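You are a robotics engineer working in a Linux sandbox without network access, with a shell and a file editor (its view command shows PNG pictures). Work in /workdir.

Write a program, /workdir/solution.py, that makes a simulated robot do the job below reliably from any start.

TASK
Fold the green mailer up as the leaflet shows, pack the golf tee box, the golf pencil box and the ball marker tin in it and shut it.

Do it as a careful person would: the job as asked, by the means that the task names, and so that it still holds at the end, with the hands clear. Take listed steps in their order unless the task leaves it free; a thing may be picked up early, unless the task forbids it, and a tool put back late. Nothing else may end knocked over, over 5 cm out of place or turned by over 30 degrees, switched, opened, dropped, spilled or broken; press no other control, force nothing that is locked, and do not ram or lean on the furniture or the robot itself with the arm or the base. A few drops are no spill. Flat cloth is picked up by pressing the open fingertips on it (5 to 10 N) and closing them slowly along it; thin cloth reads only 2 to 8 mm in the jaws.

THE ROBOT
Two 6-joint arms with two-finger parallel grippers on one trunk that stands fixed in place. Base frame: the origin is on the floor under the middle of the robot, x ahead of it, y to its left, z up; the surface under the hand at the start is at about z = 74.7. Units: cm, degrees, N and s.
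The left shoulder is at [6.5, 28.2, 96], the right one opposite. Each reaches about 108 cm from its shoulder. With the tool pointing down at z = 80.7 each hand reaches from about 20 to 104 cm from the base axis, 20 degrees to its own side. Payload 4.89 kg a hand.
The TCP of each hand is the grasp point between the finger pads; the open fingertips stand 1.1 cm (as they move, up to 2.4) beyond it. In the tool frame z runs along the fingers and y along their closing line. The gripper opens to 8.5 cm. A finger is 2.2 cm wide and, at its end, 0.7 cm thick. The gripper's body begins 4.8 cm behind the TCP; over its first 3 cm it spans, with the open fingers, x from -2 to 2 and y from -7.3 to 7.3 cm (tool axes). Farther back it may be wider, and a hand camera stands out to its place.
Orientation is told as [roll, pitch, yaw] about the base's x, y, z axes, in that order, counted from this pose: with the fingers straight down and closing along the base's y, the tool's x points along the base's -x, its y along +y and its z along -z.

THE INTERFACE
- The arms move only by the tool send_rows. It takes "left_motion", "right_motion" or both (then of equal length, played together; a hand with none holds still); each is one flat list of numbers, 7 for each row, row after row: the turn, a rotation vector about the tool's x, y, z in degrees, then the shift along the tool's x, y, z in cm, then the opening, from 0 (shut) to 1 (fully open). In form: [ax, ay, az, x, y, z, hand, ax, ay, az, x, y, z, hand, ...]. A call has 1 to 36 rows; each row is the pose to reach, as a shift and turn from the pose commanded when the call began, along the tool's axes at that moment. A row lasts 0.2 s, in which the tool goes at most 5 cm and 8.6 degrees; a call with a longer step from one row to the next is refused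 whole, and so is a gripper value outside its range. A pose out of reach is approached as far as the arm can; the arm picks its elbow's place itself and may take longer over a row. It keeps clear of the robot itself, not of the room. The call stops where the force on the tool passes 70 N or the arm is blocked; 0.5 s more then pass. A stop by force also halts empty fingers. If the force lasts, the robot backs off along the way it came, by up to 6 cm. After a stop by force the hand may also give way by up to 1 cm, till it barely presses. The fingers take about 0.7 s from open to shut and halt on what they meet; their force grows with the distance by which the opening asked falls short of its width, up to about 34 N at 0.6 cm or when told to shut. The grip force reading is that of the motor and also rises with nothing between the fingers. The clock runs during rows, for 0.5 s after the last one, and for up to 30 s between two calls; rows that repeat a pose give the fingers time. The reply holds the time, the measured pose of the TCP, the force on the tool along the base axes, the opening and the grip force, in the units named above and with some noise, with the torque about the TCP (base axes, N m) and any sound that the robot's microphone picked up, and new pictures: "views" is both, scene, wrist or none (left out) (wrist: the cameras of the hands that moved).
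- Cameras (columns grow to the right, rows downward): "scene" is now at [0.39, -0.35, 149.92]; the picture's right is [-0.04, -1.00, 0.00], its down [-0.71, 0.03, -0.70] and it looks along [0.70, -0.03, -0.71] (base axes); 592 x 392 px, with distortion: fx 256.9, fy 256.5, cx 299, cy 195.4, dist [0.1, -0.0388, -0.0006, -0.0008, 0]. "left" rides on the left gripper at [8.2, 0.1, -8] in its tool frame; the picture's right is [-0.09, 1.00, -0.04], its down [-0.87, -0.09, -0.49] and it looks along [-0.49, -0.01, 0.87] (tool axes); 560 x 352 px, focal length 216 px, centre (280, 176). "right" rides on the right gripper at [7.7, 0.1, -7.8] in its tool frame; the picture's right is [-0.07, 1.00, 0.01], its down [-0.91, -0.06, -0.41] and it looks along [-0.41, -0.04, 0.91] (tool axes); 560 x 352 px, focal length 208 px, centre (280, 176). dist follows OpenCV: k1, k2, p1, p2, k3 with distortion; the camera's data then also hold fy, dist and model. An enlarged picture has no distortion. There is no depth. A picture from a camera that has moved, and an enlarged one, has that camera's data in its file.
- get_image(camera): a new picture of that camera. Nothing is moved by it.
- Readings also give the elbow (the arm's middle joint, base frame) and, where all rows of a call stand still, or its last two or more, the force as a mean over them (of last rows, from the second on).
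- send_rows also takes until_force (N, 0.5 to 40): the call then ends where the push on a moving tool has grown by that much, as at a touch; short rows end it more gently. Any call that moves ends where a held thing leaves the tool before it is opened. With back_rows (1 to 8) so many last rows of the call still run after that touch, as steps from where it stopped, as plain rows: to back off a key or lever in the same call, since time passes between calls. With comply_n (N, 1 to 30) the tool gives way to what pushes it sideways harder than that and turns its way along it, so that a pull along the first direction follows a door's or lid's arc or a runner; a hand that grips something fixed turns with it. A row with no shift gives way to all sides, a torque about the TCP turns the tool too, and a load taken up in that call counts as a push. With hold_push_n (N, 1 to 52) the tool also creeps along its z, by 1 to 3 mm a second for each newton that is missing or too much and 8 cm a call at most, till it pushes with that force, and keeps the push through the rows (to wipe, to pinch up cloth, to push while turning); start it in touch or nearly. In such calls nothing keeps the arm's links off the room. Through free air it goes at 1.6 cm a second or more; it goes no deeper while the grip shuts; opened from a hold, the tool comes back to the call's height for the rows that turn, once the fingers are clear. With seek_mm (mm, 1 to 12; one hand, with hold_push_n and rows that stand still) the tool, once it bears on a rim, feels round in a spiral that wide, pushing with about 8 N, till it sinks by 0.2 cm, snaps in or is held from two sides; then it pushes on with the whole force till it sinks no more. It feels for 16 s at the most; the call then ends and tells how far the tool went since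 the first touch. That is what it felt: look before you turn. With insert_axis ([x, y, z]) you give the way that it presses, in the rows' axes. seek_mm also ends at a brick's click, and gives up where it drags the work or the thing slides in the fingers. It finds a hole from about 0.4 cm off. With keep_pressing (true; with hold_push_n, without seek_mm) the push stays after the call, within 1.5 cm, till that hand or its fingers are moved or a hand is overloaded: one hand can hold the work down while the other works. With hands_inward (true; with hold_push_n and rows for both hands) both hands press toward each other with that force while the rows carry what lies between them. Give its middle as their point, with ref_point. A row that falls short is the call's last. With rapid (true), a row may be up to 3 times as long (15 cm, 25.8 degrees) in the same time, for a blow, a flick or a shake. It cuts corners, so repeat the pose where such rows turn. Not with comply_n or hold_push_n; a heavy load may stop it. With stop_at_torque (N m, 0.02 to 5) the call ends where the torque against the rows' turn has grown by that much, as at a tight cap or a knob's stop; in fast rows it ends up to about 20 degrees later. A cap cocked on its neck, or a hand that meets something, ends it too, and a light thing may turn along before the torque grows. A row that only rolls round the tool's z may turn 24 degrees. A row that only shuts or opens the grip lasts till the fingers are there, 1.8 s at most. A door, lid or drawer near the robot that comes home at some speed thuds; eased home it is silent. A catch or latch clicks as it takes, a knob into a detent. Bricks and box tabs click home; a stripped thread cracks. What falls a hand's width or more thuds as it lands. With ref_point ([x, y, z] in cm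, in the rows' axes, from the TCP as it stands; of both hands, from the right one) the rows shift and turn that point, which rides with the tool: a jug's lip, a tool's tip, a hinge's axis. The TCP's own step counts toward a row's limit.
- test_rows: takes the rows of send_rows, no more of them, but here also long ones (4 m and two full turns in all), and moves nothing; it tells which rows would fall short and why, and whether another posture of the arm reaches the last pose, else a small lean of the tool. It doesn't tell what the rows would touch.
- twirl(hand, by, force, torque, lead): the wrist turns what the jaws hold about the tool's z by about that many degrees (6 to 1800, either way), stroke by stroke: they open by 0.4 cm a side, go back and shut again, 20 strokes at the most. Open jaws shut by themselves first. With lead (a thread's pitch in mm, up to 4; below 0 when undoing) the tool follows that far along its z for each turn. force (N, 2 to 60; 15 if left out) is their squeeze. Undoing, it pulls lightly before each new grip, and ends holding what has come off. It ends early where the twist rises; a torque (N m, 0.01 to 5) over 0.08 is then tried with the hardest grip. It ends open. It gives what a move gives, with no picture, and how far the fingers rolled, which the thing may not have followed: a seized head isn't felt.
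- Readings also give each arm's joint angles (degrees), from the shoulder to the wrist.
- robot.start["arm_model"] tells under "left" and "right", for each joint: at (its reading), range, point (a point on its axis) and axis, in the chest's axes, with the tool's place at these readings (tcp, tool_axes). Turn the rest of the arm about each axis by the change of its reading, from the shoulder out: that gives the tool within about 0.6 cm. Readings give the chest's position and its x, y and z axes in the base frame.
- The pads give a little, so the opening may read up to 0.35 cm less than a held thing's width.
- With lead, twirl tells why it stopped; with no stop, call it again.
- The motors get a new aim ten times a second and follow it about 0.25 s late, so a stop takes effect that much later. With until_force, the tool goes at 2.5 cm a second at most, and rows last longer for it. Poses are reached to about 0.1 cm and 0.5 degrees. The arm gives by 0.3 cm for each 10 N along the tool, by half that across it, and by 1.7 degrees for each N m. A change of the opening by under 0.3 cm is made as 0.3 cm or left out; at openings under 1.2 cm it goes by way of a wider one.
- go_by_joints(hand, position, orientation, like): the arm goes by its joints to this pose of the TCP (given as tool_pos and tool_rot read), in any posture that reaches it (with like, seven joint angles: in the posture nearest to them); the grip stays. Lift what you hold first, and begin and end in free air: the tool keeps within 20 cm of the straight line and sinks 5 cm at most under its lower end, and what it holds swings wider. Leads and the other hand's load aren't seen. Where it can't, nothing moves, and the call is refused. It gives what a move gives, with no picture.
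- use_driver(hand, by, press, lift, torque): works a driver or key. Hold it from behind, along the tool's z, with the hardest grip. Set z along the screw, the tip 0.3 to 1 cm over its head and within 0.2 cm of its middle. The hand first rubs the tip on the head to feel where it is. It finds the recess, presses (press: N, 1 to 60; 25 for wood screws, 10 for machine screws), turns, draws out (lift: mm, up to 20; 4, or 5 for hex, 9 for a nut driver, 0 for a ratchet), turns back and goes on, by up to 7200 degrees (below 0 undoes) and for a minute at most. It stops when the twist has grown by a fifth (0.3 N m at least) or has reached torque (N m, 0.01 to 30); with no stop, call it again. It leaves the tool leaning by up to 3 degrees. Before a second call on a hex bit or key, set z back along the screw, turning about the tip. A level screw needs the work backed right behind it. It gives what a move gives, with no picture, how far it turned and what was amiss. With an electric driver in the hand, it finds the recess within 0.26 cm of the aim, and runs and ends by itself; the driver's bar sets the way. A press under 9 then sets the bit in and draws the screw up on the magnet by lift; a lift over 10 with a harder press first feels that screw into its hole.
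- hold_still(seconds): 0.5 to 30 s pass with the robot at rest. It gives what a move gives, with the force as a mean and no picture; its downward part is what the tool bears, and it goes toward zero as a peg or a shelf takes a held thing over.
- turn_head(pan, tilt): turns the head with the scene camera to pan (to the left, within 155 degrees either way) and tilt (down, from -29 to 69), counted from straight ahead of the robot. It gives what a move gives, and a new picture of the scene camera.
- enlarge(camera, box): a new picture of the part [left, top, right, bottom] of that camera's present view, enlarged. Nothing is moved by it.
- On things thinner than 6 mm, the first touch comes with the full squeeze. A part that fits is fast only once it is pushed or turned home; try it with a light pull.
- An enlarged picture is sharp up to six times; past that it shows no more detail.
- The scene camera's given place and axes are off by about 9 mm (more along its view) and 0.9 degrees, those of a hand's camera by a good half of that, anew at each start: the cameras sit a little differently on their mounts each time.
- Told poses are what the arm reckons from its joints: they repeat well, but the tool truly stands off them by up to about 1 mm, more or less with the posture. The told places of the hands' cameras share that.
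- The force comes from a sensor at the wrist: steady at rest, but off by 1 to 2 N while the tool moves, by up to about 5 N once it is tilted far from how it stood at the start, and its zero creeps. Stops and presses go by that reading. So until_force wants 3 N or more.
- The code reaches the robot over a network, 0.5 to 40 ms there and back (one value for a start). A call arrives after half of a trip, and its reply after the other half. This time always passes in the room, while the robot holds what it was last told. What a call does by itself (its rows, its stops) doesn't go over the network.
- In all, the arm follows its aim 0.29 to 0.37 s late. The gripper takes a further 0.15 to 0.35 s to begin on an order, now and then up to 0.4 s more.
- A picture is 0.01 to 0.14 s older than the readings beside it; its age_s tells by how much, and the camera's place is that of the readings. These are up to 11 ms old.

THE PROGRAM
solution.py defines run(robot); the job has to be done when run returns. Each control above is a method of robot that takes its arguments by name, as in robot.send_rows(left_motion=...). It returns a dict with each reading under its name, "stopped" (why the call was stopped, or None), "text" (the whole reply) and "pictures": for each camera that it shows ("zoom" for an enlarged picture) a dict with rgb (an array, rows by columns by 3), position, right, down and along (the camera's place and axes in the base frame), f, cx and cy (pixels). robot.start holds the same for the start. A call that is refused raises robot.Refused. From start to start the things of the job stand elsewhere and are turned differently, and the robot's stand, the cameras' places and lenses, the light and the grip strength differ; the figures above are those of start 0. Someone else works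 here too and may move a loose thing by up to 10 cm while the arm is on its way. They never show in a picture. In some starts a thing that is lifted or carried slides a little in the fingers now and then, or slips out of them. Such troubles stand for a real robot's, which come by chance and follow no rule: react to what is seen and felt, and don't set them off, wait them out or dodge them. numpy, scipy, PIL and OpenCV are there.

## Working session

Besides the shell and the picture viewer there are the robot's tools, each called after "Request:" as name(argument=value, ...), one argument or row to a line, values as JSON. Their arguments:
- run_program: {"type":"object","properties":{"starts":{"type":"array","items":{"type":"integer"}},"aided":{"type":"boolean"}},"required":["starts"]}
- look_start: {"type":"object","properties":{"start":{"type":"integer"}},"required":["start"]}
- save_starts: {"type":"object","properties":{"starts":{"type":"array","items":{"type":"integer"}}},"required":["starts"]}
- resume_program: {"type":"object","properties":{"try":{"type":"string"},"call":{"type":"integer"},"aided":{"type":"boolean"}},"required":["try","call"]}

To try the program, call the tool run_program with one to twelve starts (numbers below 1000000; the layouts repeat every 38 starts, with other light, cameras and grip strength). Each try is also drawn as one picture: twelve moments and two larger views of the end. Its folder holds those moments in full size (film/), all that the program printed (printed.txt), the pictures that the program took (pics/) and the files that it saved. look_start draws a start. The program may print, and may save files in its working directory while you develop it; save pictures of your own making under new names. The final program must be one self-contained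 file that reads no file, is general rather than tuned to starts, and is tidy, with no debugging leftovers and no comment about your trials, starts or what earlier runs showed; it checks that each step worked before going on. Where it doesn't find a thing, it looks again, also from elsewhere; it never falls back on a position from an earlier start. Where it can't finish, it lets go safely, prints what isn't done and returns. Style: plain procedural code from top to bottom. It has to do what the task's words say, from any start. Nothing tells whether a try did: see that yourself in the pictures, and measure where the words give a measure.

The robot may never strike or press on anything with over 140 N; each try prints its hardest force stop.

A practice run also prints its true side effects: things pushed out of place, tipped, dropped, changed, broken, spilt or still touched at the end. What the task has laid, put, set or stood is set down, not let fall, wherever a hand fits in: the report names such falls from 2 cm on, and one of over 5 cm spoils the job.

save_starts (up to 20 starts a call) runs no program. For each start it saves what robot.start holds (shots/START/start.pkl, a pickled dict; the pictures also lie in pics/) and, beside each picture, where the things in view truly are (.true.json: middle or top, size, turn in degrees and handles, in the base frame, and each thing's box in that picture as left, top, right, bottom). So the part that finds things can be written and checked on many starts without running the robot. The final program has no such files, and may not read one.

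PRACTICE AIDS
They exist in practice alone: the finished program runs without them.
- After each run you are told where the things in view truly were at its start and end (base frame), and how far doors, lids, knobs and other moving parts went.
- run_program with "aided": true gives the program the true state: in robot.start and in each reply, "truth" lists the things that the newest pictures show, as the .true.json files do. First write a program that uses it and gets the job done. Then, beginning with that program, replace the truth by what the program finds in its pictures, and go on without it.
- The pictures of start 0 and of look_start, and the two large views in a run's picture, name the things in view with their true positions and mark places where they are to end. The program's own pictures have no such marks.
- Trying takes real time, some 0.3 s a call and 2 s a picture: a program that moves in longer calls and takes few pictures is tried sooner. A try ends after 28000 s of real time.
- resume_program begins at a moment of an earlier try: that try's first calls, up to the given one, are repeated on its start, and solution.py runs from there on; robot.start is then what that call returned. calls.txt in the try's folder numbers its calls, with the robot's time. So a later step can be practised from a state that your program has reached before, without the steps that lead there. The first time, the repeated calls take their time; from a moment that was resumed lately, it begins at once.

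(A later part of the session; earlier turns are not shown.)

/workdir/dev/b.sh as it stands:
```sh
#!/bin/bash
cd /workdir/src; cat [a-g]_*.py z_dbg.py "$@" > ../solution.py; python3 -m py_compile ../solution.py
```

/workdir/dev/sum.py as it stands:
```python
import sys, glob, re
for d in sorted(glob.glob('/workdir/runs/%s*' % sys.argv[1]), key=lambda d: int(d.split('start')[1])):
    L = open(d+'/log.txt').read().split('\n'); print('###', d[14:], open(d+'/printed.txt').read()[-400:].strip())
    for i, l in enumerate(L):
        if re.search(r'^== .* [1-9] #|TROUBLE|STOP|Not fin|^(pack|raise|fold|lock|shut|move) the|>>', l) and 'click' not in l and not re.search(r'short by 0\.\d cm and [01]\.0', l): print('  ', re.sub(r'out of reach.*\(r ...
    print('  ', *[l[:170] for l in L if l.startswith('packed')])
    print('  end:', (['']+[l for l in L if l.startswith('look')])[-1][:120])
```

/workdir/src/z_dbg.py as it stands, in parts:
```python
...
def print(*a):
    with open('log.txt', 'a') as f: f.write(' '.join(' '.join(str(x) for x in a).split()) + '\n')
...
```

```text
truly, parts that move: green mailer left lid wing turns from 90 (shut) to 0 (open) degrees: 0 at the start, 0 to 151.2 on the way, 89.4 at the end; green mailer left back ear turns from 90 (shut) to 0 (open) degrees: 0 at the start, -42.9 to 142.6 on the way, 89.5 at the end; green mailer left wall top turns from 90 (shut) to 0 (open) degrees: 0 at the start, 0 to 98 on the way, 91.7 at the end; green mailer left inner wall turns from 90 (shut) to 0 (open) degrees: 0 at the start, 0 to 109.7 on the way, 87.7 at the end; green mailer right lid wing turns from 90 (shut) to 0 (open) degrees: 0 at the start, 0 to 150.3 on the way, 89.2 at the end; green mailer left outer wall turns from 90 (shut) to 0 (open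) degrees: -0 at the start, -1.1 to 90.2 on the way, 89.6 at the end; green mailer lid turns from 90 (shut) to 0 (open) degrees: -0 at the start, -5.6 to 91.4 on the way, 91.4 at the end; green mailer right back ear turns from 90 (shut) to 0 (open) degrees: 0 at the start, -42.9 to 142.9 on the way, 89.5 at the end

start 82: the program ran to its end; ended at 832 s after 359 calls; force stops 0; side effects: none; picture: runs/053_start82/film.png
truly, at the start (base frame, cm): green mailer middle [76.7, 17.3, 75.5], turned -76.0 degrees; golf tee box middle [49.8, -11.9, 76.6], turned -72.0 degrees; green mailer inside top [77.0, 17.4, 75.6], turned -76.0 degrees; golf pencil box middle [55.3, -17.2, 76.6], turned -148.0 degrees; ball marker tin middle [58.0, -22.2, 76.5], turned 0.0 degrees; gift tray middle [54.2, -18.2, 75.8], turned -146.0 degrees; green mailer left front ear middle [65.1, 25.7, 75.5], turned to -0.0 degrees (shut 90.0, open 0.0); green mailer front wall middle [67.7, 15.0, 75.5], turned to 0.0 degrees (shut 90.0, open 0.0); green mailer left outer wall middle [73.6, 29.4, 75.5], turned to -0.0 degrees (shut 90.0, open 0.0); green mailer left wall top middle [72.6, 33.2, 75.5], turned to 0.0 degrees (shut 90.0, open 0.0); green mailer left inner wall middle [71.7, 37.0, 75.5], turned to 0.0 degrees (shut 90.0, open 0.0); green mailer left back ear middle [82.8, 30.2, 75.5], turned to 0.0 degrees (shut 90.0, open 0.0); green mailer right front ear middle [70.5, 4.3, 75.5], turned to -0.0 degrees (shut 90.0, open 0.0); green mailer back wall middle [85.7, 19.5, 75.5], turned to -0.0 degrees (shut 90.0, open 0.0); green mailer right outer wall middle [79.7, 5.1, 75.5], turned to -0.0 degrees (shut 90.0, open 0.0); green mailer right wall top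 middle [80.7, 1.3, 75.5], turned to 0.0 degrees (shut 90.0, open 0.0)
truly, at the end (base frame, cm): green mailer middle [61.4, 14.9, 75.5], turned -90.0 degrees; golf tee box middle [62.0, 19.6, 76.5], turned 180.0 degrees; green mailer inside top [61.8, 14.9, 75.6], turned -90.0 degrees; golf pencil box middle [62.2, 14.3, 76.4], turned -179.0 degrees; ball marker tin middle [64.3, 9.9, 76.4], turned 12.0 degrees; green mailer right wall top middle [61.5, 6.4, 82.8], turned to 83.0 degrees (shut 90.0, open 0.0); green mailer left wall top middle [61.3, 23.4, 82.7], turned to 92.3 degrees (shut 90.0, open 0.0); green mailer right lid wing middle [61.7, 7.2, 79.8], turned to 89.9 degrees (shut 90.0, open 0.0); green mailer right outer wall middle [61.5, 6.0, 79.1], turned to 89.7 degrees (shut 90.0, open 0.0); green mailer left lid wing middle [61.5, 22.6, 79.8], turned to 89.2 degrees (shut 90.0, open 0.0); green mailer left outer wall middle [61.3, 23.7, 79.1], turned to 89.6 degrees (shut 90.0, open 0.0); green mailer right inner wall middle [61.5, 6.7, 79.2], turned to 96.4 degrees (shut 90.0, open 0.0); green mailer left inner wall middle [61.4, 23.0, 79.1], turned to 87.2 degrees (shut 90.0, open 0.0); green mailer right front ear middle [58.3, 6.3, 79.0], turned to 89.5 degrees (shut 90.0, open 0.0); green mailer right back ear middle [64.5, 6.4, 78.9], turned to 89.5 degrees (shut 90.0, open 0.0); green mailer left front ear middle [58.2, 23.4, 79.0], turned to 89.5 degrees (shut 90.0, open 0.0)
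truly, parts that move: green mailer left front ear turns from 90 (shut) to 0 (open) degrees: -0 at the start, -12 to 148.7 on the way, 89.5 at the end; green mailer front wall turns from 90 (shut) to 0 (open) degrees: 0 at the start, 0 to 140.9 on the way, 89.3 at the end; green mailer left outer wall turns from 90 (shut) to 0 (open) degrees: -0 at the start, -0.8 to 90.2 on the way, 89.6 at the end; green mailer left wall top turns from 90 (shut) to 0 (open) degrees: 0 at the start, 0 to 98.1 on the way, 92.3 at the end; green mailer left inner wall turns from 90 (shut) to 0 (open) degrees: 0 at the start, 0 to 109.5 on the way, 87.2 at the end; green mailer left back ear turns from 90 (shut) to 0 (open) degrees: 0 at the start, -38.6 to 142.2 on the way, 89.5 at the end; green mailer right front ear turns from 90 (shut) to 0 (open) degrees: -0 at the start, -12 to 148.6 on the way, 89.5 at the end; green mailer back wall turns from 90 (shut) to 0 (open) degrees: -0 at the start, -0 to 150.7 on the way, 91 at the end

start 162: the program ran to its end; ended at 882 s after 378 calls; force stops 2, the hardest at 74 N; side effects: none; picture: runs/053_start162/film.png
truly, at the start (base frame, cm): green mailer middle [41.3, 24.4, 75.2], turned -98.0 degrees; golf tee box middle [56.5, -13.4, 76.3], turned -178.0 degrees; green mailer inside top [41.7, 24.3, 75.3], turned -98.0 degrees; golf pencil box middle [56.9, -5.6, 76.2], turned -41.0 degrees; ball marker tin middle [56.8, 2.9, 76.2], turned 1.0 degrees; green mailer left back ear middle [52.0, 34.0, 75.2], turned to 0.0 degrees (shut 90.0, open 0.0); green mailer left lid wing middle [61.0, 32.1, 75.2], turned to 0.0 degrees (shut 90.0, open 0.0); green mailer back wall middle [50.5, 23.1, 75.2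], turned to -0.0 degrees (shut 90.0, open 0.0); green mailer lid middle [59.6, 21.8, 75.2], turned to -0.0 degrees (shut 90.0, open 0.0); green mailer left outer wall middle [43.1, 36.8, 75.2], turned to -0.0 degrees (shut 90.0, open 0.0); green mailer left wall top middle [43.7, 40.7, 75.2], turned to 0.0 degrees (shut 90.0, open 0.0); green mailer left inner wall middle [44.2, 44.6, 75.2], turned to 0.0 degrees (shut 90.0, open 0.0); green mailer tuck flap middle [68.3, 20.5, 75.2], turned to -0.0 degrees (shut 90.0, open 0.0); green mailer right back ear middle [48.8, 12.2, 75.2], turned to 0.0 degrees (shut 90.0, open 0.0); green mailer right lid wing middle [58.0, 11.4, 75.2], turned to 0.0 degrees (shut 90.0, open 0.0); green mailer left front ear middle [33.8, 36.6, 75.2], turned to -0.0 degrees (shut 90.0, open 0.0)
truly, at the end (base frame, cm): green mailer middle [54.4, 27.7, 75.2], turned -86.0 degrees; green mailer right wall top middle [55.0, 19.2, 82.5], turned to 88.2 degrees (shut 90.0, open 0.0); green mailer left wall top middle [53.8, 36.2, 82.5], turned to 87.3 degrees (shut 90.0, open 0.0); green mailer right lid wing middle [55.1, 20.0, 79.5], turned to 89.2 degrees (shut 90.0, open 0.0); green mailer right outer wall middle [55.0, 18.9, 78.9], turned to 89.6 degrees (shut 90.0, open 0.0); green mailer left lid wing middle [54.1, 35.4, 79.5], turned to 89.7 degrees (shut 90.0, open 0.0); green mailer left outer wall middle [53.8, 36.6, 78.9], turned to 89.6 degrees (shut 90.0, open 0.0); green mailer right inner wall middle [54.9, 19.6, 78.9], turned to 91.3 degrees (shut 90.0, open 0.0); green mailer right front ear middle [51.8, 19.0, 78.7], turned to 89.5 degrees (shut 90.0, open 0.0); green mailer left inner wall middle [53.9, 35.9, 78.9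], turned to 92.1 degrees (shut 90.0, open 0.0); green mailer right back ear middle [58.0, 19.4, 78.6], turned to 89.5 degrees (shut 90.0, open 0.0); green mailer left front ear middle [50.7, 36.0, 78.7], turned to 89.5 degrees (shut 90.0, open 0.0); green mailer left back ear middle [56.9, 36.4, 78.6], turned to 89.5 degrees (shut 90.0, open 0.0); gift tray middle [57.5, -4.8, 75.5], turned -22.0 degrees; green mailer lid middle [54.4, 27.7, 82.2], turned to 91.3 degrees (shut 90.0, open 0.0); green mailer front wall middle [48.7, 27.4, 78.8], turned to 89.3 degrees (shut 90.0, open 0.0)
truly, parts that move: green mailer left back ear turns from 90 (shut) to 0 (open) degrees: 0 at the start, -41.4 to 140.5 on the way, 89.5 at the end; green mailer left lid wing turns from 90 (shut) to 0 (open) degrees: 0 at the start, 0 to 151.1 on the way, 89.7 at the end; green mailer back wall turns from 90 (shut) to 0 (open) degrees: -0 at the start, -0.2 to 151.4 on the way, 91 at the end; green mailer lid turns from 90 (shut) to 0 (open) degrees: -0 at the start, -5.2 to 91.4 on the way, 91.3 at the end; green mailer left outer wall turns from 90 (shut) to 0 (open) degrees: -0 at the start, -0.1 to 90.3 on the way, 89.6 at the end; green mailer left wall top turns from 90 (shut) to 0 (open) degrees: 0 at the start, 0 to 98 on the way, 87.3 at the end; green mailer left inner wall turns from 90 (shut) to 0 (open) degrees: 0 at the start, 0 to 110.1 on the way, 92.1 at the end; green mailer tuck flap turns from 90 (shut) to 0 (open) degrees: -0 at the start, -7.7 to 121.6 on the way, 88.3 at the end

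start 10: the program ran to its end; ended at 854 s after 364 calls; force stops 0; side effects: none; picture: runs/053_start10/film.png
truly, at the start (base frame, cm): green mailer middle [41.3, 24.4, 75.2], turned -98.0 degrees; golf tee box middle [56.5, -13.4, 76.3], turned -178.0 degrees; green mailer inside top [41.7, 24.3, 75.3], turned -98.0 degrees; golf pencil box middle [56.9, -5.6, 76.2], turned -41.0 degrees; ball marker tin middle [56.8, 2.9, 76.2], turned 1.0 degrees; gift tray middle [56.9, -5.6, 75.5], turned -13.0 degrees; green mailer right lid wing middle [58.0, 11.4, 75.2], turned to 0.0 degrees (shut 90.0, open 0.0); green mailer right back ear middle [48.8, 12.2, 75.2], turned to 0.0 degrees (shut 90.0, open 0.0); green mailer right inner wall middle [38.4, 4.2, 75.2], turned to 0.0 degrees (shut 90.0, open 0.0); green mailer left back ear middle [52.0, 34.0, 75.2], turned to 0.0 degrees (shut 90.0, open 0.0); green mailer left lid wing middle [61.0, 32.1, 75.2], turned to 0.0 degrees (shut 90.0, open 0.0); green mailer left inner wall middle [44.2, 44.6, 75.2], turned to 0.0 degrees (shut 90.0, open 0.0); green mailer left wall top middle [43.7, 40.7, 75.2], turned to 0.0 degrees (shut 90.0, open 0.0); green mailer right wall top middle [39.0, 8.1, 75.2], turned to 0.0 degrees (shut 90.0, open 0.0); green mailer left outer wall middle [43.1, 36.8, 75.2], turned to -0.0 degrees (shut 90.0, open 0.0); green mailer right outer wall middle [39.5, 12.0, 75.2], turned to -0.0 degrees (shut 90.0, open 0.0)
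truly, at the end (base frame, cm): green mailer middle [58.1, 26.1, 75.2], turned -83.0 degrees; green mailer left wall top middle [57.1, 34.6, 82.5], turned to 92.6 degrees (shut 90.0, open 0.0); green mailer right wall top middle [59.2, 17.6, 82.5], turned to 86.0 degrees (shut 90.0, open 0.0); green mailer left lid wing middle [57.4, 33.8, 79.5], turned to 89.2 degrees (shut 90.0, open 0.0); green mailer left outer wall middle [57.1, 34.9, 78.9], turned to 89.6 degrees (shut 90.0, open 0.0); green mailer right lid wing middle [59.2, 18.5, 79.5], turned to 89.8 degrees (shut 90.0, open 0.0); green mailer right outer wall middle [59.2, 17.3, 78.9], turned to 89.6 degrees (shut 90.0, open 0.0); green mailer right inner wall middle [59.1, 18.0, 78.9], turned to 93.4 degrees (shut 90.0, open 0.0); green mailer left inner wall middle [57.2, 34.2, 78.9], turned to 86.8 degrees (shut 90.0, open 0.0); green mailer left front ear middle [54.0, 34.2, 78.7], turned to 89.5 degrees (shut 90.0, open 0.0); green mailer left back ear middle [60.2, 34.9, 78.6], turned to 89.5 degrees (shut 90.0, open 0.0); green mailer right front ear middle [56.0, 17.3, 78.7], turned to 89.5 degrees (shut 90.0, open 0.0); gift tray middle [56.9, -5.8, 75.5], turned -13.0 degrees; green mailer lid middle [58.2, 26.1, 82.2], turned to 91.4 degrees (shut 90.0, open 0.0); green mailer back wall middle [63.7, 26.8, 78.8], turned to 91.0 degrees (shut 90.0, open 0.0); green mailer front wall middle [52.5, 25.4, 78.8], turned to 89.3 degrees (shut 90.0, open 0.0)
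truly, parts that move: green mailer right lid wing turns from 90 (shut) to 0 (open) degrees: 0 at the start, 0 to 151.5 on the way, 89.8 at the end; green mailer right back ear turns from 90 (shut) to 0 (open) degrees: 0 at the start, -42.8 to 144.3 on the way, 89.5 at the end; green mailer right inner wall turns from 90 (shut) to 0 (open) degrees: 0 at the start, 0 to 110 on the way, 93.4 at the end; green mailer left back ear turns from 90 (shut) to 0 (open) degrees: 0 at the start, -42.8 to 144.9 on the way, 89.5 at the end; green mailer left lid wing turns from 90 (shut) to 0 (open) degrees: 0 at the start, 0 to 151.5 on the way, 89.2 at the end; green mailer left inner wall turns from 90 (shut) to 0 (open) degrees: 0 at the start, 0 to 109.9 on the way, 86.8 at the end; green mailer left wall top turns from 90 (shut) to 0 (open) degrees: 0 at the start, 0 to 98.1 on the way, 92.6 at the end; green mailer right wall top turns from 90 (shut) to 0 (open) degrees: 0 at the start, 0 to 98 on the way, 86 at the end

start 81: the program ran to its end; ended at 869 s after 379 calls; force stops 0; side effects: none; picture: runs/053_start81/film.png
truly, at the start (base frame, cm): green mailer middle [37.5, 24.6, 75.3], turned -101.0 degrees; golf tee box middle [42.1, -5.9, 76.5], turned -168.0 degrees; green mailer inside top [37.9, 24.5, 75.4], turned -101.0 degrees; golf pencil box middle [46.1, -12.0, 76.3], turned -3.0 degrees; ball marker tin middle [47.6, -19.4, 76.3], turned -160.0 degrees; gift tray middle [45.0, -12.9, 75.6], turned -166.0 degrees; green mailer left lid wing middle [57.6, 31.2, 75.3], turned to 0.0 degrees (shut 90.0, open 0.0); green mailer left back ear middle [48.7, 33.6, 75.3], turned to 0.0 degrees (shut 90.0, open 0.0); green mailer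 left inner wall middle [41.6, 44.6, 75.3], turned to 0.0 degrees (shut 90.0, open 0.0); green mailer left wall top middle [40.8, 40.8, 75.3], turned to 0.0 degrees (shut 90.0, open 0.0); green mailer left outer wall middle [40.0, 36.9, 75.3], turned to -0.0 degrees (shut 90.0, open 0.0); green mailer right lid wing middle [53.5, 10.8, 75.3], turned to 0.0 degrees (shut 90.0, open 0.0); green mailer right inner wall middle [33.5, 4.6, 75.3], turned to 0.0 degrees (shut 90.0, open 0.0); green mailer lid middle [55.6, 21.0, 75.3], turned to -0.0 degrees (shut 90.0, open 0.0); green mailer tuck flap middle [64.2, 19.3, 75.3], turned to -0.0 degrees (shut 90.0, open 0.0); green mailer right back ear middle [44.4, 12.0, 75.3], turned to 0.0 degrees (shut 90.0, open 0.0)
truly, at the end (base frame, cm): green mailer middle [64.1, 12.9, 75.3], turned -87.0 degrees; golf tee box middle [64.8, 17.6, 76.4], turned -177.0 degrees; golf pencil box middle [64.9, 12.6, 76.2], turned 4.0 degrees; green mailer left wall top middle [63.6, 21.4, 82.6], turned to 88.2 degrees (shut 90.0, open 0.0); green mailer right wall top middle [64.6, 4.4, 82.5], turned to 93.0 degrees (shut 90.0, open 0.0); green mailer left lid wing middle [63.9, 20.6, 79.6], turned to 89.6 degrees (shut 90.0, open 0.0); green mailer left outer wall middle [63.6, 21.8, 78.9], turned to 89.6 degrees (shut 90.0, open 0.0); green mailer right outer wall middle [64.6, 4.1, 78.9], turned to 89.6 degrees (shut 90.0, open 0.0); green mailer right lid wing middle [64.7, 5.3, 79.6], turned to 90.7 degrees (shut 90.0, open 0.0); green mailer left inner wall middle [63.6, 21.0, 79.0], turned to 91.2 degrees (shut 90.0, open 0.0); green mailer right inner wall middle [64.6, 4.8, 78.9], turned to 86.4 degrees (shut 90.0, open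 0.0); green mailer left front ear middle [60.5, 21.2, 78.8], turned to 89.5 degrees (shut 90.0, open 0.0); green mailer left back ear middle [66.7, 21.6, 78.7], turned to 89.5 degrees (shut 90.0, open 0.0); green mailer right front ear middle [61.4, 4.2, 78.8], turned to 89.5 degrees (shut 90.0, open 0.0); green mailer lid middle [64.1, 12.9, 82.3], turned to 91.4 degrees (shut 90.0, open 0.0); green mailer back wall middle [69.7, 13.2, 78.9], turned to 91.0 degrees (shut 90.0, open 0.0)
truly, parts that move: green mailer left lid wing turns from 90 (shut) to 0 (open) degrees: 0 at the start, 0 to 150.7 on the way, 89.6 at the end; green mailer left back ear turns from 90 (shut) to 0 (open) degrees: 0 at the start, -43 to 141.5 on the way, 89.5 at the end; green mailer left inner wall turns from 90 (shut) to 0 (open) degrees: 0 at the start, 0 to 109.9 on the way, 91.2 at the end; green mailer left wall top turns from 90 (shut) to 0 (open) degrees: 0 at the start, 0 to 98 on the way, 88.2 at the end; green mailer left outer wall turns from 90 (shut) to 0 (open) degrees: -0 at the start, -0 to 90.3 on the way, 89.6 at the end; green mailer right lid wing turns from 90 (shut) to 0 (open) degrees: 0 at the start, 0 to 152.3 on the way, 90.7 at the end; green mailer right inner wall turns from 90 (shut) to 0 (open) degrees: 0 at the start, 0 to 109.5 on the way, 86.4 at the end; green mailer lid turns from 90 (shut) to 0 (open) degrees: -0 at the start, -4.5 to 91.4 on the way, 91.4 at the end

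start 159: the program ran to its end; ended at 867 s after 369 calls; force stops 0; side effects: none; picture: runs/053_start159/film.png
truly, at the start (base frame, cm): green mailer middle [77.6, 24.3, 75.6], turned -129.0 degrees; golf tee box middle [72.1, -11.7, 76.8], turned 165.0 degrees; green mailer inside top [77.9, 24.1, 75.7], turned -129.0 degrees; golf pencil box middle [69.7, -18.7, 76.7], turned -174.0 degrees; ball marker tin middle [69.8, -25.0, 76.7], turned -151.0 degrees; green mailer front wall middle [70.4, 30.1, 75.6], turned to 0.0 degrees (shut 90.0, open 0.0); green mailer left front ear middle [77.3, 38.7, 75.6], turned to -0.0 degrees (shut 90.0, open 0.0); gift tray middle [71.4, -19.1, 76.0], turned -178.0 degrees; green mailer right front ear middle [63.6, 21.4, 75.6], turned to -0.0 degrees (shut 90.0, open 0.0); green mailer left outer wall middle [85.4, 34.1, 75.6], turned to -0.0 degrees (shut 90.0, open 0.0); green mailer left wall top middle [87.9, 37.2, 75.6], turned to 0.0 degrees (shut 90.0, open 0.0); green mailer right outer wall middle [69.8, 14.5, 75.6], turned to -0.0 degrees (shut 90.0, open 0.0); green mailer left inner wall middle [90.3, 40.3, 75.6], turned to 0.0 degrees (shut 90.0, open 0.0); green mailer back wall middle [84.9, 18.5, 75.6], turned to -0.0 degrees (shut 90.0, open 0.0); green mailer right wall top middle [67.3, 11.4, 75.6], turned to 0.0 degrees (shut 90.0, open 0.0); green mailer left back ear middle [91.6, 27.2, 75.6], turned to 0.0 degrees (shut 90.0, open 0.0)
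truly, at the end (base frame, cm): green mailer middle [70.3, 15.0, 75.6], turned -87.0 degrees; green mailer inside top [70.7, 15.0, 75.7], turned -87.0 degrees; green mailer left wall top middle [69.8, 23.5, 82.9], turned to 88.2 degrees (shut 90.0, open 0.0); green mailer right wall top middle [70.8, 6.5, 83.0], turned to 82.0 degrees (shut 90.0, open 0.0); green mailer left lid wing middle [70.0, 22.7, 80.0], turned to 89.2 degrees (shut 90.0, open 0.0); green mailer left outer wall middle [69.8, 23.8, 79.3], turned to 89.6 degrees (shut 90.0, open 0.0); green mailer right lid wing middle [71.0, 7.3, 80.0], turned to 90.2 degrees (shut 90.0, open 0.0); green mailer right outer wall middle [70.8, 6.1, 79.3], turned to 89.7 degrees (shut 90.0, open 0.0); green mailer left inner wall middle [69.8, 23.1, 79.3], turned to 91.2 degrees (shut 90.0, open 0.0); green mailer right inner wall middle [70.8, 6.8, 79.4], turned to 97.4 degrees (shut 90.0, open 0.0); green mailer left front ear middle [66.6, 23.3, 79.1], turned to 89.5 degrees (shut 90.0, open 0.0); green mailer left back ear middle [72.8, 23.7, 79.1], turned to 89.5 degrees (shut 90.0, open 0.0); green mailer right front ear middle [67.7, 6.3, 79.1], turned to 89.5 degrees (shut 90.0, open 0.0); green mailer right back ear middle [73.9, 6.7, 79.1], turned to 89.5 degrees (shut 90.0, open 0.0); gift tray middle [71.4, -19.1, 76.0], turned -178.0 degrees; green mailer lid middle [70.3, 15.0, 82.7], turned to 91.4 degrees (shut 90.0, open 0.0)
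truly, parts that move: green mailer front wall turns from 90 (shut) to 0 (open) degrees: 0 at the start, 0 to 140 on the way, 89.3 at the end; green mailer left front ear turns from 90 (shut) to 0 (open) degrees: -0 at the start, -10.1 to 150.1 on the way, 89.5 at the end; green mailer right front ear turns from 90 (shut) to 0 (open) degrees: -0 at the start, -10.1 to 146.5 on the way, 89.5 at the end; green mailer left outer wall turns from 90 (shut) to 0 (open) degrees: -0 at the start, -0.9 to 90.3 on the way, 89.6 at the end; green mailer left wall top turns from 90 (shut) to 0 (open) degrees: 0 at the start, 0 to 98.1 on the way, 88.2 at the end; green mailer right outer wall turns from 90 (shut) to 0 (open) degrees: -0 at the start, -0 to 90.3 on the way, 89.7 at the end; green mailer left inner wall turns from 90 (shut) to 0 (open) degrees: 0 at the start, 0 to 109.6 on the way, 91.2 at the end; green mailer back wall turns from 90 (shut) to 0 (open) degrees: -0 at the start, -0 to 150.7 on the way, 91 at the end

start 194: the program ran to its end; ended at 826 s after 364 calls; force stops 0; side effects: none; picture: runs/053_start194/film.png
truly, at the start (base frame, cm): green mailer middle [68.3, 25.2, 75.4], turned -108.0 degrees; golf tee box middle [79.4, -24.3, 76.5], turned 180.0 degrees; green mailer inside top [68.7, 25.1, 75.5], turned -108.0 degrees; golf pencil box middle [79.3, -16.6, 76.4], turned 152.0 degrees; ball marker tin middle [76.5, -9.2, 76.5], turned 99.0 degrees; gift tray middle [77.8, -16.8, 75.7], turned -4.0 degrees; green mailer front wall middle [59.5, 28.0, 75.4], turned to -0.0 degrees (shut 90.0, open 0.0); green mailer right front ear middle [56.2, 17.5, 75.4], turned to -0.0 degrees (shut 90.0, open 0.0); green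 mailer right inner wall middle [62.1, 5.7, 75.4], turned to 0.0 degrees (shut 90.0, open 0.0); green mailer right outer wall middle [64.5, 13.3, 75.4], turned to -0.0 degrees (shut 90.0, open 0.0); green mailer left front ear middle [62.9, 38.5, 75.4], turned to -0.0 degrees (shut 90.0, open 0.0); green mailer right wall top middle [63.3, 9.5, 75.4], turned to 0.0 degrees (shut 90.0, open 0.0); green mailer left outer wall middle [72.1, 37.1, 75.4], turned to -0.0 degrees (shut 90.0, open 0.0); green mailer back wall middle [77.2, 22.4, 75.4], turned to -0.0 degrees (shut 90.0, open 0.0); green mailer right back ear middle [73.7, 11.9, 75.4], turned to -0.0 degrees (shut 90.0, open 0.0); green mailer left wall top middle [73.3, 40.9, 75.4], turned to 0.0 degrees (shut 90.0, open 0.0)
truly, at the end (base frame, cm): green mailer middle [66.6, 15.7, 75.4], turned -73.0 degrees; green mailer inside top [66.9, 15.8, 75.5], turned -73.0 degrees; green mailer right wall top middle [69.1, 7.6, 82.7], turned to 93.8 degrees (shut 90.0, open 0.0); green mailer left wall top middle [64.1, 23.9, 82.7], turned to 86.1 degrees (shut 90.0, open 0.0); green mailer right lid wing middle [69.0, 8.4, 79.7], turned to 89.2 degrees (shut 90.0, open 0.0); green mailer right outer wall middle [69.2, 7.3, 79.1], turned to 89.6 degrees (shut 90.0, open 0.0); green mailer right front ear middle [66.0, 6.7, 78.9], turned to 89.5 degrees (shut 90.0, open 0.0); green mailer right inner wall middle [68.9, 7.9, 79.0], turned to 85.6 degrees (shut 90.0, open 0.0); green mailer left back ear middle [67.0, 24.8, 78.8], turned to 89.5 degrees (shut 90.0, open 0.0); green mailer left lid wing middle [64.5, 23.2, 79.7], turned to 89.2 degrees (shut 90.0, open 0.0); green mailer left outer wall middle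 [64.0, 24.2, 79.1], turned to 89.6 degrees (shut 90.0, open 0.0); green mailer left inner wall middle [64.2, 23.5, 79.1], turned to 93.3 degrees (shut 90.0, open 0.0); green mailer left front ear middle [61.0, 22.9, 78.9], turned to 89.5 degrees (shut 90.0, open 0.0); gift tray middle [77.8, -16.8, 75.8], turned -4.0 degrees; green mailer lid middle [66.6, 15.7, 82.4], turned to 91.4 degrees (shut 90.0, open 0.0); green mailer back wall middle [71.9, 17.4, 79.0], turned to 91.0 degrees (shut 90.0, open 0.0)
truly, parts that move: green mailer front wall turns from 90 (shut) to 0 (open) degrees: -0 at the start, -0 to 142.9 on the way, 89.3 at the end; green mailer right front ear turns from 90 (shut) to 0 (open) degrees: -0 at the start, -17.4 to 147.7 on the way, 89.5 at the end; green mailer right inner wall turns from 90 (shut) to 0 (open) degrees: 0 at the start, 0 to 109.8 on the way, 85.6 at the end; green mailer right outer wall turns from 90 (shut) to 0 (open) degrees: -0 at the start, -0.1 to 90.3 on the way, 89.6 at the end; green mailer left front ear turns from 90 (shut) to 0 (open) degrees: -0 at the start, -17.4 to 148.5 on the way, 89.5 at the end; green mailer right wall top turns from 90 (shut) to 0 (open) degrees: 0 at the start, 0 to 97.7 on the way, 93.8 at the end; green mailer left outer wall turns from 90 (shut) to 0 (open) degrees: -0 at the start, -0 to 90.3 on the way, 89.6 at the end; green mailer back wall turns from 90 (shut) to 0 (open) degrees: -0 at the start, -0.7 to 152.2 on the way, 91 at the end

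start 199: the program ran to its end; ended at 817 s after 352 calls; force stops 0; side effects: none; picture: runs/053_start199/film.png
truly, at the start (base frame, cm): green mailer middle [38.0, 20.6, 74.5], turned -105.0 degrees; golf tee box middle [53.9, -13.8, 75.6], turned -68.0 degrees; green mailer inside top [38.4, 20.5, 74.6], turned -105.0 degrees; golf pencil box middle [44.9, -14.6, 75.5], turned -138.0 degrees; ball marker tin middle [34.6, -20.0, 75.5], turned -8.0 degrees; green mailer left lid wing middle [58.5, 25.8, 74.5], turned to 0.0 degrees (shut 90.0, open 0.0); green mailer left back ear middle [49.7, 28.8, 74.5], turned to 0.0 degrees (shut 90.0, open 0.0); green mailer lid middle [55.8, 15.7, 74.5], turned to -0.0 degrees (shut 90.0, open 0.0); mailer leaflet middle [84.0, 17.8, 87.6], turned -109.0 degrees; green mailer tuck flap middle [64.2, 13.4, 74.5], turned to -0.0 degrees (shut 90.0, open 0.0); green mailer back wall middle [47.0, 18.1, 74.5], turned to -0.0 degrees (shut 90.0, open 0.0); green mailer left wall top middle [42.3, 36.5, 74.5], turned to 0.0 degrees (shut 90.0, open 0.0); green mailer left outer wall middle [41.3, 32.6, 74.5], turned to -0.0 degrees (shut 90.0, open 0.0); green mailer left inner wall middle [43.4, 40.2, 74.5], turned to 0.0 degrees (shut 90.0, open 0.0); gift tray middle [43.7, -16.1, 74.8], turned 105.0 degrees; green mailer right lid wing middle [53.0, 5.7, 74.5], turned to 0.0 degrees (shut 90.0, open 0.0)
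truly, at the end (base frame, cm): green mailer middle [53.4, 14.0, 74.5], turned -91.0 degrees; green mailer left wall top middle [53.6, 22.5, 81.8], turned to 80.5 degrees (shut 90.0, open 0.0); green mailer right wall top middle [53.1, 5.5, 81.8], turned to 89.6 degrees (shut 90.0, open 0.0); green mailer left lid wing middle [53.8, 21.8, 78.8], turned to 89.2 degrees (shut 90.0, open 0.0); green mailer right lid wing middle [53.4, 6.3, 78.8], turned to 89.9 degrees (shut 90.0, open 0.0); green mailer right outer wall middle [53.1, 5.2, 78.2], turned to 89.6 degrees (shut 90.0, open 0.0); green mailer left outer wall middle [53.6, 22.9, 78.2], turned to 89.7 degrees (shut 90.0, open 0.0); green mailer left inner wall middle [53.6, 22.2, 78.3], turned to 98.8 degrees (shut 90.0, open 0.0); green mailer right inner wall middle [53.2, 5.9, 78.2], turned to 89.8 degrees (shut 90.0, open 0.0); green mailer right front ear middle [50.0, 5.6, 78.0], turned to 89.5 degrees (shut 90.0, open 0.0); green mailer left front ear middle [50.4, 22.6, 78.0], turned to 89.5 degrees (shut 90.0, open 0.0); green mailer left back ear middle [56.6, 22.5, 77.9], turned to 89.5 degrees (shut 90.0, open 0.0); gift tray middle [43.5, -16.2, 74.8], turned 105.0 degrees; green mailer lid middle [53.4, 14.0, 81.5], turned to 91.4 degrees (shut 90.0, open 0.0); green mailer back wall middle [58.9, 13.9, 78.1], turned to 91.0 degrees (shut 90.0, open 0.0); green mailer front wall middle [47.7, 14.2, 78.1], turned to 89.3 degrees (shut 90.0, open 0.0)
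truly, parts that move: green mailer left lid wing turns from 90 (shut) to 0 (open) degrees: 0 at the start, 0 to 150 on the way, 89.2 at the end; green mailer left back ear turns from 90 (shut) to 0 (open) degrees: 0 at the start, -44.9 to 143.9 on the way, 89.5 at the end; green mailer lid turns from 90 (shut) to 0 (open) degrees: -0 at the start, -4.8 to 91.4 on the way, 91.4 at the end; green mailer tuck flap turns from 90 (shut) to 0 (open) degrees: -0 at the start, -9.5 to 119.7 on the way, 88.3 at the end; green mailer back wall turns from 90 (shut) to 0 (open) degrees: -0 at the start, -0 to 152.3 on the way, 91 at the end; green mailer left wall top turns from 90 (shut) to 0 (open) degrees: 0 at the start, 0 to 97.9 on the way, 80.5 at the end; green mailer left outer wall turns from 90 (shut) to 0 (open) degrees: -0 at the start, -0.8 to 90.3 on the way, 89.7 at the end; green mailer left inner wall turns from 90 (shut) to 0 (open) degrees: 0 at the start, 0 to 110 on the way, 98.8 at the end
```

```bash
cd /workdir; python3 dev/sum.py 053 | cut -c1-170 | awk '/>>#/{n++; if (n>3) next} /###/{n=0} {print}'; for d in runs/053*; do echo $d $(grep -E '^cal' $d/log.txt | grep -o 'at [0-9.,-]*') $(grep -B1 -E '== (fold the left ears|pack ball marker tin) 0' $d/log.txt | grep '^look' | grep -o 'at [0-9.,-]*'); done
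```

```text
### 053_start10 
   packed mar u 2.68..7.58 v 0.43..5.33 y0 z0.30 t0 | tee u -6.75..-2.15 v -3.63..4.97 y-1 z0.30 t0 | pen u -0.81..2.39 v -3.58..5.22 y0 z0.30 t0 |
  end: look #364 t854 at 58.0,26.1,-82.9 ag 0.76 err -0.01,0.08,-0.1 z0.04 LWT=84/93 LIW=95/87
### 053_start81 
   packed mar u 2.01..7.21 v 0.34..5.54 y0 z0.30 t0 | tee u -7.02..-2.52 v -3.18..5.12 y0 z0.30 t0 | pen u -1.37..2.03 v -3.91..5.49 y1 z0.30 t0 |
  end: look #379 t869 at 63.9,13.0,-86.6 ag 0.74 err 0.12,0.16,-0.4 z0.05 L=100 T=84 LWT=84/88 RWT=84/93 RIW=95/86
### 053_start82 
   packed mar u 2.65..7.35 v 0.55..5.25 y0 z0.30 t0 | tee u -6.85..-2.55 v -3.35..4.75 y-1 z0.30 t0 | pen u -1.05..2.25 v -3.80..5.40 y0 z0.30 t0 |
  end: look #359 t832 at 61.4,14.9,-89.4 ag 0.87 err 0.05,-0.05,-0.6 z0.04 LWT=84/92 LIW=95/87 RWT=84/83 RIW=95/96
### 053_start83 
   packed mar u 2.31..7.31 v 0.37..5.37 y0 z0.30 t0 | tee u -7.12..-2.82 v -3.35..4.65 y-2 z0.40 t0 | pen u -1.24..1.96 v -3.62..5.18 y0 z0.30 t0 |
  end: look #370 t846 at 71.3,14.0,-85.4 ag 0.87 err 0.11,0.06,-0.6 z-0.02 L=102 LWT=84/92 LIW=95/88
### 053_start159 
   packed mar u 2.30..7.30 v 0.33..5.33 y0 z0.30 t0 | tee u -6.94..-2.64 v -3.53..4.47 y-1 z0.40 t0 | pen u -1.08..2.12 v -3.72..5.08 y0 z0.30 t0 |
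  end: look #369 t867 at 70.2,15.0,-86.4 ag 0.87 err -0.01,0.11,-0.6 z0.01 L=100 LWT=84/88 RWT=84/82 RIW=95/97
### 053_start162 
   STOP#11 stopped in row 5 (left hand): the force on the tool passed its limit at 70 N (the readings
   packed mar u 2.58..7.48 v 0.61..5.51 y0 z0.30 t0 | tee u -6.95..-2.35 v -3.47..5.13 y-2 z0.30 t0 | pen u -0.83..2.37 v -3.45..5.35 y0 z0.30 t0 |
  end: look #378 t882 at 54.4,27.8,-86.3 ag 0.81 err 0.08,0.00,0.3 z0.04 L=96 RWT=84/88
### 053_start194 
   packed mar u 2.18..7.28 v 0.37..5.47 y0 z0.30 t0 | tee u -7.07..-2.27 v -3.96..4.94 y0 z0.30 t0 | pen u -1.27..2.03 v -3.74..5.26 y1 z0.30 t0 |
  end: look #364 t826 at 66.6,15.8,-72.5 ag 0.88 err 0.12,-0.01,-0.5 z0.09 L=99 RWT=84/94 RIW=95/86
### 053_start195 
   packed mar u 2.09..7.29 v 0.04..5.24 y0 z0.30 t0 | tee u -7.44..-2.94 v -3.67..4.63 y-2 z0.30 t0 | pen u -1.38..2.02 v -4.01..5.39 y0 z0.30 t0 |
  end: look #379 t866 at 64.1,12.9,-86.8 ag 0.74 err 0.02,0.07,-0.2 z0.09 L=98 LWT=84/90 LIW=95/89 RWT=84/93 RIW=95/86
### 053_start199 
   packed mar u 2.50..7.50 v 0.48..5.48 y0 z0.30 t0 | tee u -6.62..-2.02 v -3.70..4.80 y0 z0.30 t0 | pen u -1.13..2.27 v -3.88..5.52 y0 z0.30 t0 |
  end: look #352 t816 at 53.3,14.1,-91.5 ag 0.76 err 0.08,0.05,0.5 z0.09 L=100 LWT=84/80 LIW=95/99 RWT=84/90 RIW=95/90
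### 053_start200 
   packed mar u 2.55..7.45 v 0.55..5.45 y0 z0.30 t0 | tee u -7.00..-2.40 v -3.60..5.00 y-1 z0.30 t0 | pen u -0.90..2.30 v -3.60..5.20 y0 z0.30 t0 |
  end: look #364 t834 at 54.2,26.8,-89.2 ag 0.82 err 0.02,0.06,0.2 z0.05 L=100 LWT=84/92 LIW=95/88
runs/053_start10 at 48.9,34.9,-69.9 at 56.0,36.0,-89.6
runs/053_start159 at 75.0,22.0,-79.9 at 73.1,22.1,-89.8
runs/053_start162 at 48.1,34.0,-70.2 at 56.1,35.9,-90.3
runs/053_start194 at 73.1,26.1,-85.5 at 70.1,24.0,-87.7
runs/053_start195 at 47.5,26.6,-77.4 at 63.8,18.2,-85.2
runs/053_start199 at 42.7,24.6,-73.0 at 52.9,22.0,-91.8
runs/053_start200 at 47.0,33.0,-69.9 at 56.0,36.1,-89.5
runs/053_start81 at 49.4,27.4,-78.9 at 63.9,19.1,-85.8
runs/053_start82 at 64.6,18.1,-85.9 at 67.1,20.0,-83.9
runs/053_start83 at 76.0,21.0,-82.1 at 73.0,20.9,-87.9
```

```bash
cd /workdir; head -22 runs/053_start162/log.txt | cut -c1-190; grep -E '^(look|== )' runs/053_start194/log.txt | cut -c1-50 | paste - - | cut -c1-100; cd dev; python3 cat.py 053_start162/fit006.jpg 053_start162/film/01_*.png 2>/dev/null || ls ../runs/053_start162 ../runs/053_start162/film; cat cat.py; ls ../runs/053_start162/pics | head -20 | tr '\n' ' '
```

```text
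via [[44.0, 34.0, -84.0], [48.0, 34.0, -70.0]] #2 L0.00 F0,1,-1 R0.00 F-0,1,-0 M1.3,0.8,0 t0
hover #6 t9 at 40.8,24.1,-98.7 ag 0.96 err -0.35,0.46,0.7 z-0.64
touch [-0.64 3.54] z 74.99 [[-14.28, -6.88], [14.28, 6.88]] #9 L0.00 F2,-2,-0 R0.00 F-2,-0,0 M-0.4,0.5,1 t0
caged #10 L0.00 F-0,-3,6 R0.00 F-0,1,-0 M-0.1,0.1,-0 t0
STOP#11 stopped in row 5 (left hand): the force on the tool passed its limit at 70 N (the readings
slide the blank: a move was stopped in row 5 (left hand): the force on the tool passed its limit at 70 N (the readings are from after the stop); the commanded pose is now the measured one
via [[44.0, 34.0, -84.0], [48.0, 34.0, -70.0]] #15 L0.00 F0,0,-1 R0.00 F-0,-0,0 M1.2,0.8,1 t0
hover #19 t37 at 40.6,25.3,-98.1 ag 0.94 err -0.36,0.48,1.1 z-0.61
touch [-0.65 -0.21] z 74.95 [[-11.7, 13.5], [11.7, 13.5]] #22 L0.00 F-0,1,0 R0.00 F-0,0,1 M-0.4,0.5,1 t0
caged #23 L0.00 F-5,1,-1 R0.00 F3,1,6 M0.2,0.2,1 t0
slid #24 L0.00 F1,0,-0 R0.00 F3,-2,8 M2.5,-0.8,2 t0
hover #29 t60 at 43.6,31.1,-83.4 ag 0.92 err -0.45,0.39,0.4 z-0.41
touch [-0.45 -0.44] z 74.96 [[-14.28, 6.88], [14.28, -6.88]] #32 L0.00 F0,0,-0 R0.00 F-0,0,0 M-0.5,0.4,0 t0
caged #33 L0.00 F-2,2,-1 R0.00 F3,-2,1 M-0.1,0.1,0 t0
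slid #34 L0.00 F1,-0,-1 R0.00 F-0,-0,-0 M0.0,0.0,0 t0
cal #46 t93 at 48.1,34.0,-70.2 ag 0.88 err -0.05,-0.06,0.2 z0.04
== raise the front wall 0 #46
press [ 0.03 0.02 -0.15] #51 L0.00 F0,-2,32 R0.00 F-0,1,-1 M-0.0,-0.1,0 t0
confirm [ 0.07 -0.06 -0.05] #52 L0.00 F0,-2,32 R0.00 F-0,1,-1 M-0.0,-0.1,0 t0
hook z -0.01 d 0.23 f 8.0 #55 L0.00 F0,-1,32 R8.56 F1,-8,0 M-0.0,-0.1,0 t0
over #57 L0.00 F-0,1,31 R4.68 F0,-6,5 M-0.1,0.2,1 t0 LFE=-9 FW=140 RFE=-9
look #65 t145 at 48.2,34.0,-69.5 ag 0.90 err -0.07,-0.01,0.5 z0.04 FW=84
== raise the front wall 0 #23	look #42 t94 at 73.3,26.1,-84.7 ag 0.94 err 0.14,0
== raise the back wall 0 #42	look #80 t209 at 73.6,26.2,-85.8 ag 0.93 err 0.12,
== move the mailer 0 #80	look #90 t231 at 70.1,24.0,-87.7 ag 0.96 err 0.18,
== fold the left ears 0 #90	look #108 t287 at 70.2,24.1,-87.1 ag 0.96 err 0.10
== fold the right ears 0 #108	look #126 t344 at 70.3,24.2,-86.4 ag 0.94 err 0.10
== lock the right side 0 #126	look #160 t412 at 70.4,24.4,-86.1 ag 0.94 err 0.27
== lock the left side 0 #160	look #188 t469 at 70.6,24.2,-85.8 ag 0.94 err 0.13
== move the mailer 0 #188	look #198 t491 at 68.2,16.1,-83.4 ag 0.94 err 0.15
== pack ball marker tin 0 #201	look #231 t536 at 68.3,15.9,-83.5 ag 0.94 err 0.14
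== pack golf tee box 0 #231	look #265 t591 at 68.2,15.9,-83.5 ag 0.90 err 0.10
== pack golf pencil box 0 #265	look #300 t647 at 68.3,15.9,-83.6 ag 0.84 err 0.11
== fold the left wing 0 #300	look #314 t686 at 68.5,15.9,-82.6 ag 0.83 err 0.12
== fold the right wing 0 #314	look #328 t727 at 68.6,16.2,-81.8 ag 0.82 err 0.14
== fold the tuck 0 #328	look #344 t774 at 68.6,16.1,-81.8 ag 0.78 err 0.10
== shut the lid 0 #344	look #364 t826 at 66.6,15.8,-72.5 ag 0.88 err 0.12
import sys, glob
from PIL import Image
ims = [Image.open(glob.glob('/workdir/runs/'+a)[0]).convert('RGB') for a in sys.argv[1:]]
for i in ims: i.thumbnail((520, 345))
n = 3 if len(ims) != 4 else 2
W = Image.new('RGB', (520*min(n, len(ims)), 345*((len(ims)+n-1)//n)))
for k, i in enumerate(ims): W.paste(i, (k % n*520, k//n*345))
W.save('/workdir/pics/s.png')
000_left.json 000_left.png 000_right.json 000_right.png 000_scene.json 000_scene.png 002_scene.json 002_scene.png 006_left.json 006_left.png 007_right.json 007_right.png 019_scene.json 019_scene.png 022_left.json 022_left.png 023_right.json 023_right.png 035_left.json 035_left.png 
```

```bash
cd /workdir/dev; sed -n '7,13p' ../runs/053_start162/calls.txt; cat > r8.py <<'EOF'
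def run(robot):
    print(robot.start['text'][:900], robot.start['stopped'])
    for c in ('left', 'scene'): cv2.imwrite('x_%s.png' % c, robot.get_image(camera=c)['pictures'][c]['rgb'][..., ::-1])
    for i in range(4):
        r = robot.hold_still(seconds=.5); print(r['left_contact_force'], r['left_tool_pos'], r['stopped'])
EOF
./b.sh ../dev/r8.py
```

```text
7 11.8 s send_rows
8 16.1 s send_rows
9 16.7 s send_rows
10 20.3 s send_rows
11 21.8 s send_rows
12 24.6 s send_rows
13 27.5 s send_rows
```

Request:
resume_program(
  try="053_start162",
  call=9,
  aided=true,
)

```text
start 162: the program ran to its end; ended at 21 s after 6 calls; force stops 1, the hardest at 74 N; side effects: none; picture: runs/054_start162/film.png
truly, at the start (base frame, cm): green mailer middle [41.3, 24.4, 75.2], turned -98.0 degrees; golf tee box middle [56.5, -13.4, 76.3], turned -178.0 degrees; green mailer inside top [41.7, 24.3, 75.3], turned -98.0 degrees; golf pencil box middle [56.9, -5.6, 76.2], turned -41.0 degrees; ball marker tin middle [56.8, 2.9, 76.2], turned 1.0 degrees; green mailer left back ear middle [52.0, 34.0, 75.2], turned to 0.0 degrees (shut 90.0, open 0.0); green mailer left lid wing middle [61.0, 32.1, 75.2], turned to 0.0 degrees (shut 90.0, open 0.0); green mailer back wall middle [50.5, 23.1, 75.2], turned to -0.0 degrees (shut 90.0, open 0.0); green mailer lid middle [59.6, 21.8, 75.2], turned to -0.0 degrees (shut 90.0, open 0.0); green mailer left outer wall middle [43.1, 36.8, 75.2], turned to -0.0 degrees (shut 90.0, open 0.0); green mailer left wall top middle [43.7, 40.7, 75.2], turned to 0.0 degrees (shut 90.0, open 0.0); green mailer left inner wall middle [44.2, 44.6, 75.2], turned to 0.0 degrees (shut 90.0, open 0.0); green mailer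 tuck flap middle [68.3, 20.5, 75.2], turned to -0.0 degrees (shut 90.0, open 0.0); green mailer right back ear middle [48.8, 12.2, 75.2], turned to 0.0 degrees (shut 90.0, open 0.0); green mailer right lid wing middle [58.0, 11.4, 75.2], turned to 0.0 degrees (shut 90.0, open 0.0); green mailer left front ear middle [33.8, 36.6, 75.2], turned to -0.0 degrees (shut 90.0, open 0.0)
truly, at the end (base frame, cm): green mailer middle [41.3, 24.4, 75.2], turned -98.0 degrees; golf tee box middle [56.5, -13.4, 76.3], turned -178.0 degrees; green mailer inside top [41.7, 24.3, 75.3], turned -98.0 degrees; golf pencil box middle [56.9, -5.6, 76.2], turned -41.0 degrees; ball marker tin middle [56.8, 2.9, 76.2], turned 1.0 degrees; green mailer left front ear middle [33.8, 36.6, 75.2], turned to -0.0 degrees (shut 90.0, open 0.0); green mailer right back ear middle [48.8, 12.2, 75.2], turned to 0.0 degrees (shut 90.0, open 0.0); green mailer left wall top middle [43.7, 40.7, 75.2], turned to 0.0 degrees (shut 90.0, open 0.0); green mailer left outer wall middle [43.1, 36.8, 75.2], turned to -0.0 degrees (shut 90.0, open 0.0); green mailer right wall top middle [39.0, 8.1, 75.2], turned to 0.0 degrees (shut 90.0, open 0.0); green mailer left inner wall middle [44.2, 44.6, 75.2], turned to 0.0 degrees (shut 90.0, open 0.0); green mailer right outer wall middle [39.5, 12.0, 75.2], turned to -0.0 degrees (shut 90.0, open 0.0); green mailer right inner wall middle [38.4, 4.2, 75.2], turned to 0.0 degrees (shut 90.0, open 0.0); green mailer right lid wing middle [58.0, 11.4, 75.2], turned to 0.0 degrees (shut 90.0, open 0.0); green mailer front wall middle [32.2, 25.7, 75.2], turned to 0.0 degrees (shut 90.0, open 0.0); gift tray middle [56.9, -5.6, 75.5], turned -13.0 degrees
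truly, parts that move: green mailer left back ear turns from 90 (shut) to 0 (open) degrees: 0 at the start, 0 to 0 on the way, 0 at the end; green mailer left lid wing turns from 90 (shut) to 0 (open) degrees: 0 at the start, 0 to 0 on the way, 0 at the end; green mailer back wall turns from 90 (shut) to 0 (open) degrees: -0 at the start, -0 to -0 on the way, -0 at the end; green mailer lid turns from 90 (shut) to 0 (open) degrees: -0 at the start, -0 to -0 on the way, -0 at the end; green mailer left outer wall turns from 90 (shut) to 0 (open) degrees: -0 at the start, -0 to -0 on the way, -0 at the end; green mailer left wall top turns from 90 (shut) to 0 (open) degrees: 0 at the start, 0 to 0 on the way, 0 at the end; green mailer left inner wall turns from 90 (shut) to 0 (open) degrees: 0 at the start, 0 to 0 on the way, 0 at the end; green mailer tuck flap turns from 90 (shut) to 0 (open) degrees: -0 at the start, -0 to -0 on the way, -0 at the end
```

```bash
cd /workdir/dev; cat ../runs/054*/log.txt; python3 cat.py '054*/x_left.png' '054*/x_scene.png' 053_start162/pics/006_left.png 053_start162/pics/002_scene.png
```

```text
time: 16.7 left_tool_pos: [34.79, 41.05, 77.5] left_tool_rot: [-0.3, 0.3, -8.5] left_contact_force: [-2.1, -1.3, -0.3] left_torque: [0.14, -0.13, 0.01] left_grip_width: 0.0 left_grasp_force: 18.0 left_joint angles: [-25.9, 2.4, 0.0, 156.9, 158.9, 90.0, -34.5] left_elbow: [7.9, 42.11, 138.51] right_tool_pos: [46.77, 7.2, 81.6] right_tool_rot: [-0.1, 0.0, -8.9] right_contact_force: [0.1, 1.7, 0.5] right_torque: [-0.18, 0.0, -0.02] right_grip_width: 0.0 right_grasp_force: 18.9 right_joint angles: [38.3, 32.8, 0.0, 98.5, 131.3, 90.1, 47.2] right_elbow: [23.6, -27.2, 131.73] right joints allow a turn about the tool's z of: [120.0, -220.0] chest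 position: [0.05, 0.01, 96.0] chest axes: [[1.0, 0.0, -0.0005], [0.0, 1.0, -0.0002], [0.0005, 0.0002, 1.0]] head pan, tilt: [4.0, 50.0] stops so far: 1, the hardest at 74 N stopped in row 1 (left hand): the force on the tool passed its limit at 74 N (th stopped in row 1 (left hand): the force on the tool passed its limit at 74 N (the readings are from after the stop); the commanded pose is now the measured one
[0.6, 0.7, -0.6] [34.89, 41.11, 77.4] None
[0.4, 0.1, -0.7] [34.89, 41.11, 77.4] None
[0.6, 0.0, -0.5] [34.89, 41.11, 77.4] None
[0.3, 0.0, -0.6] [34.89, 41.11, 77.4] None
```

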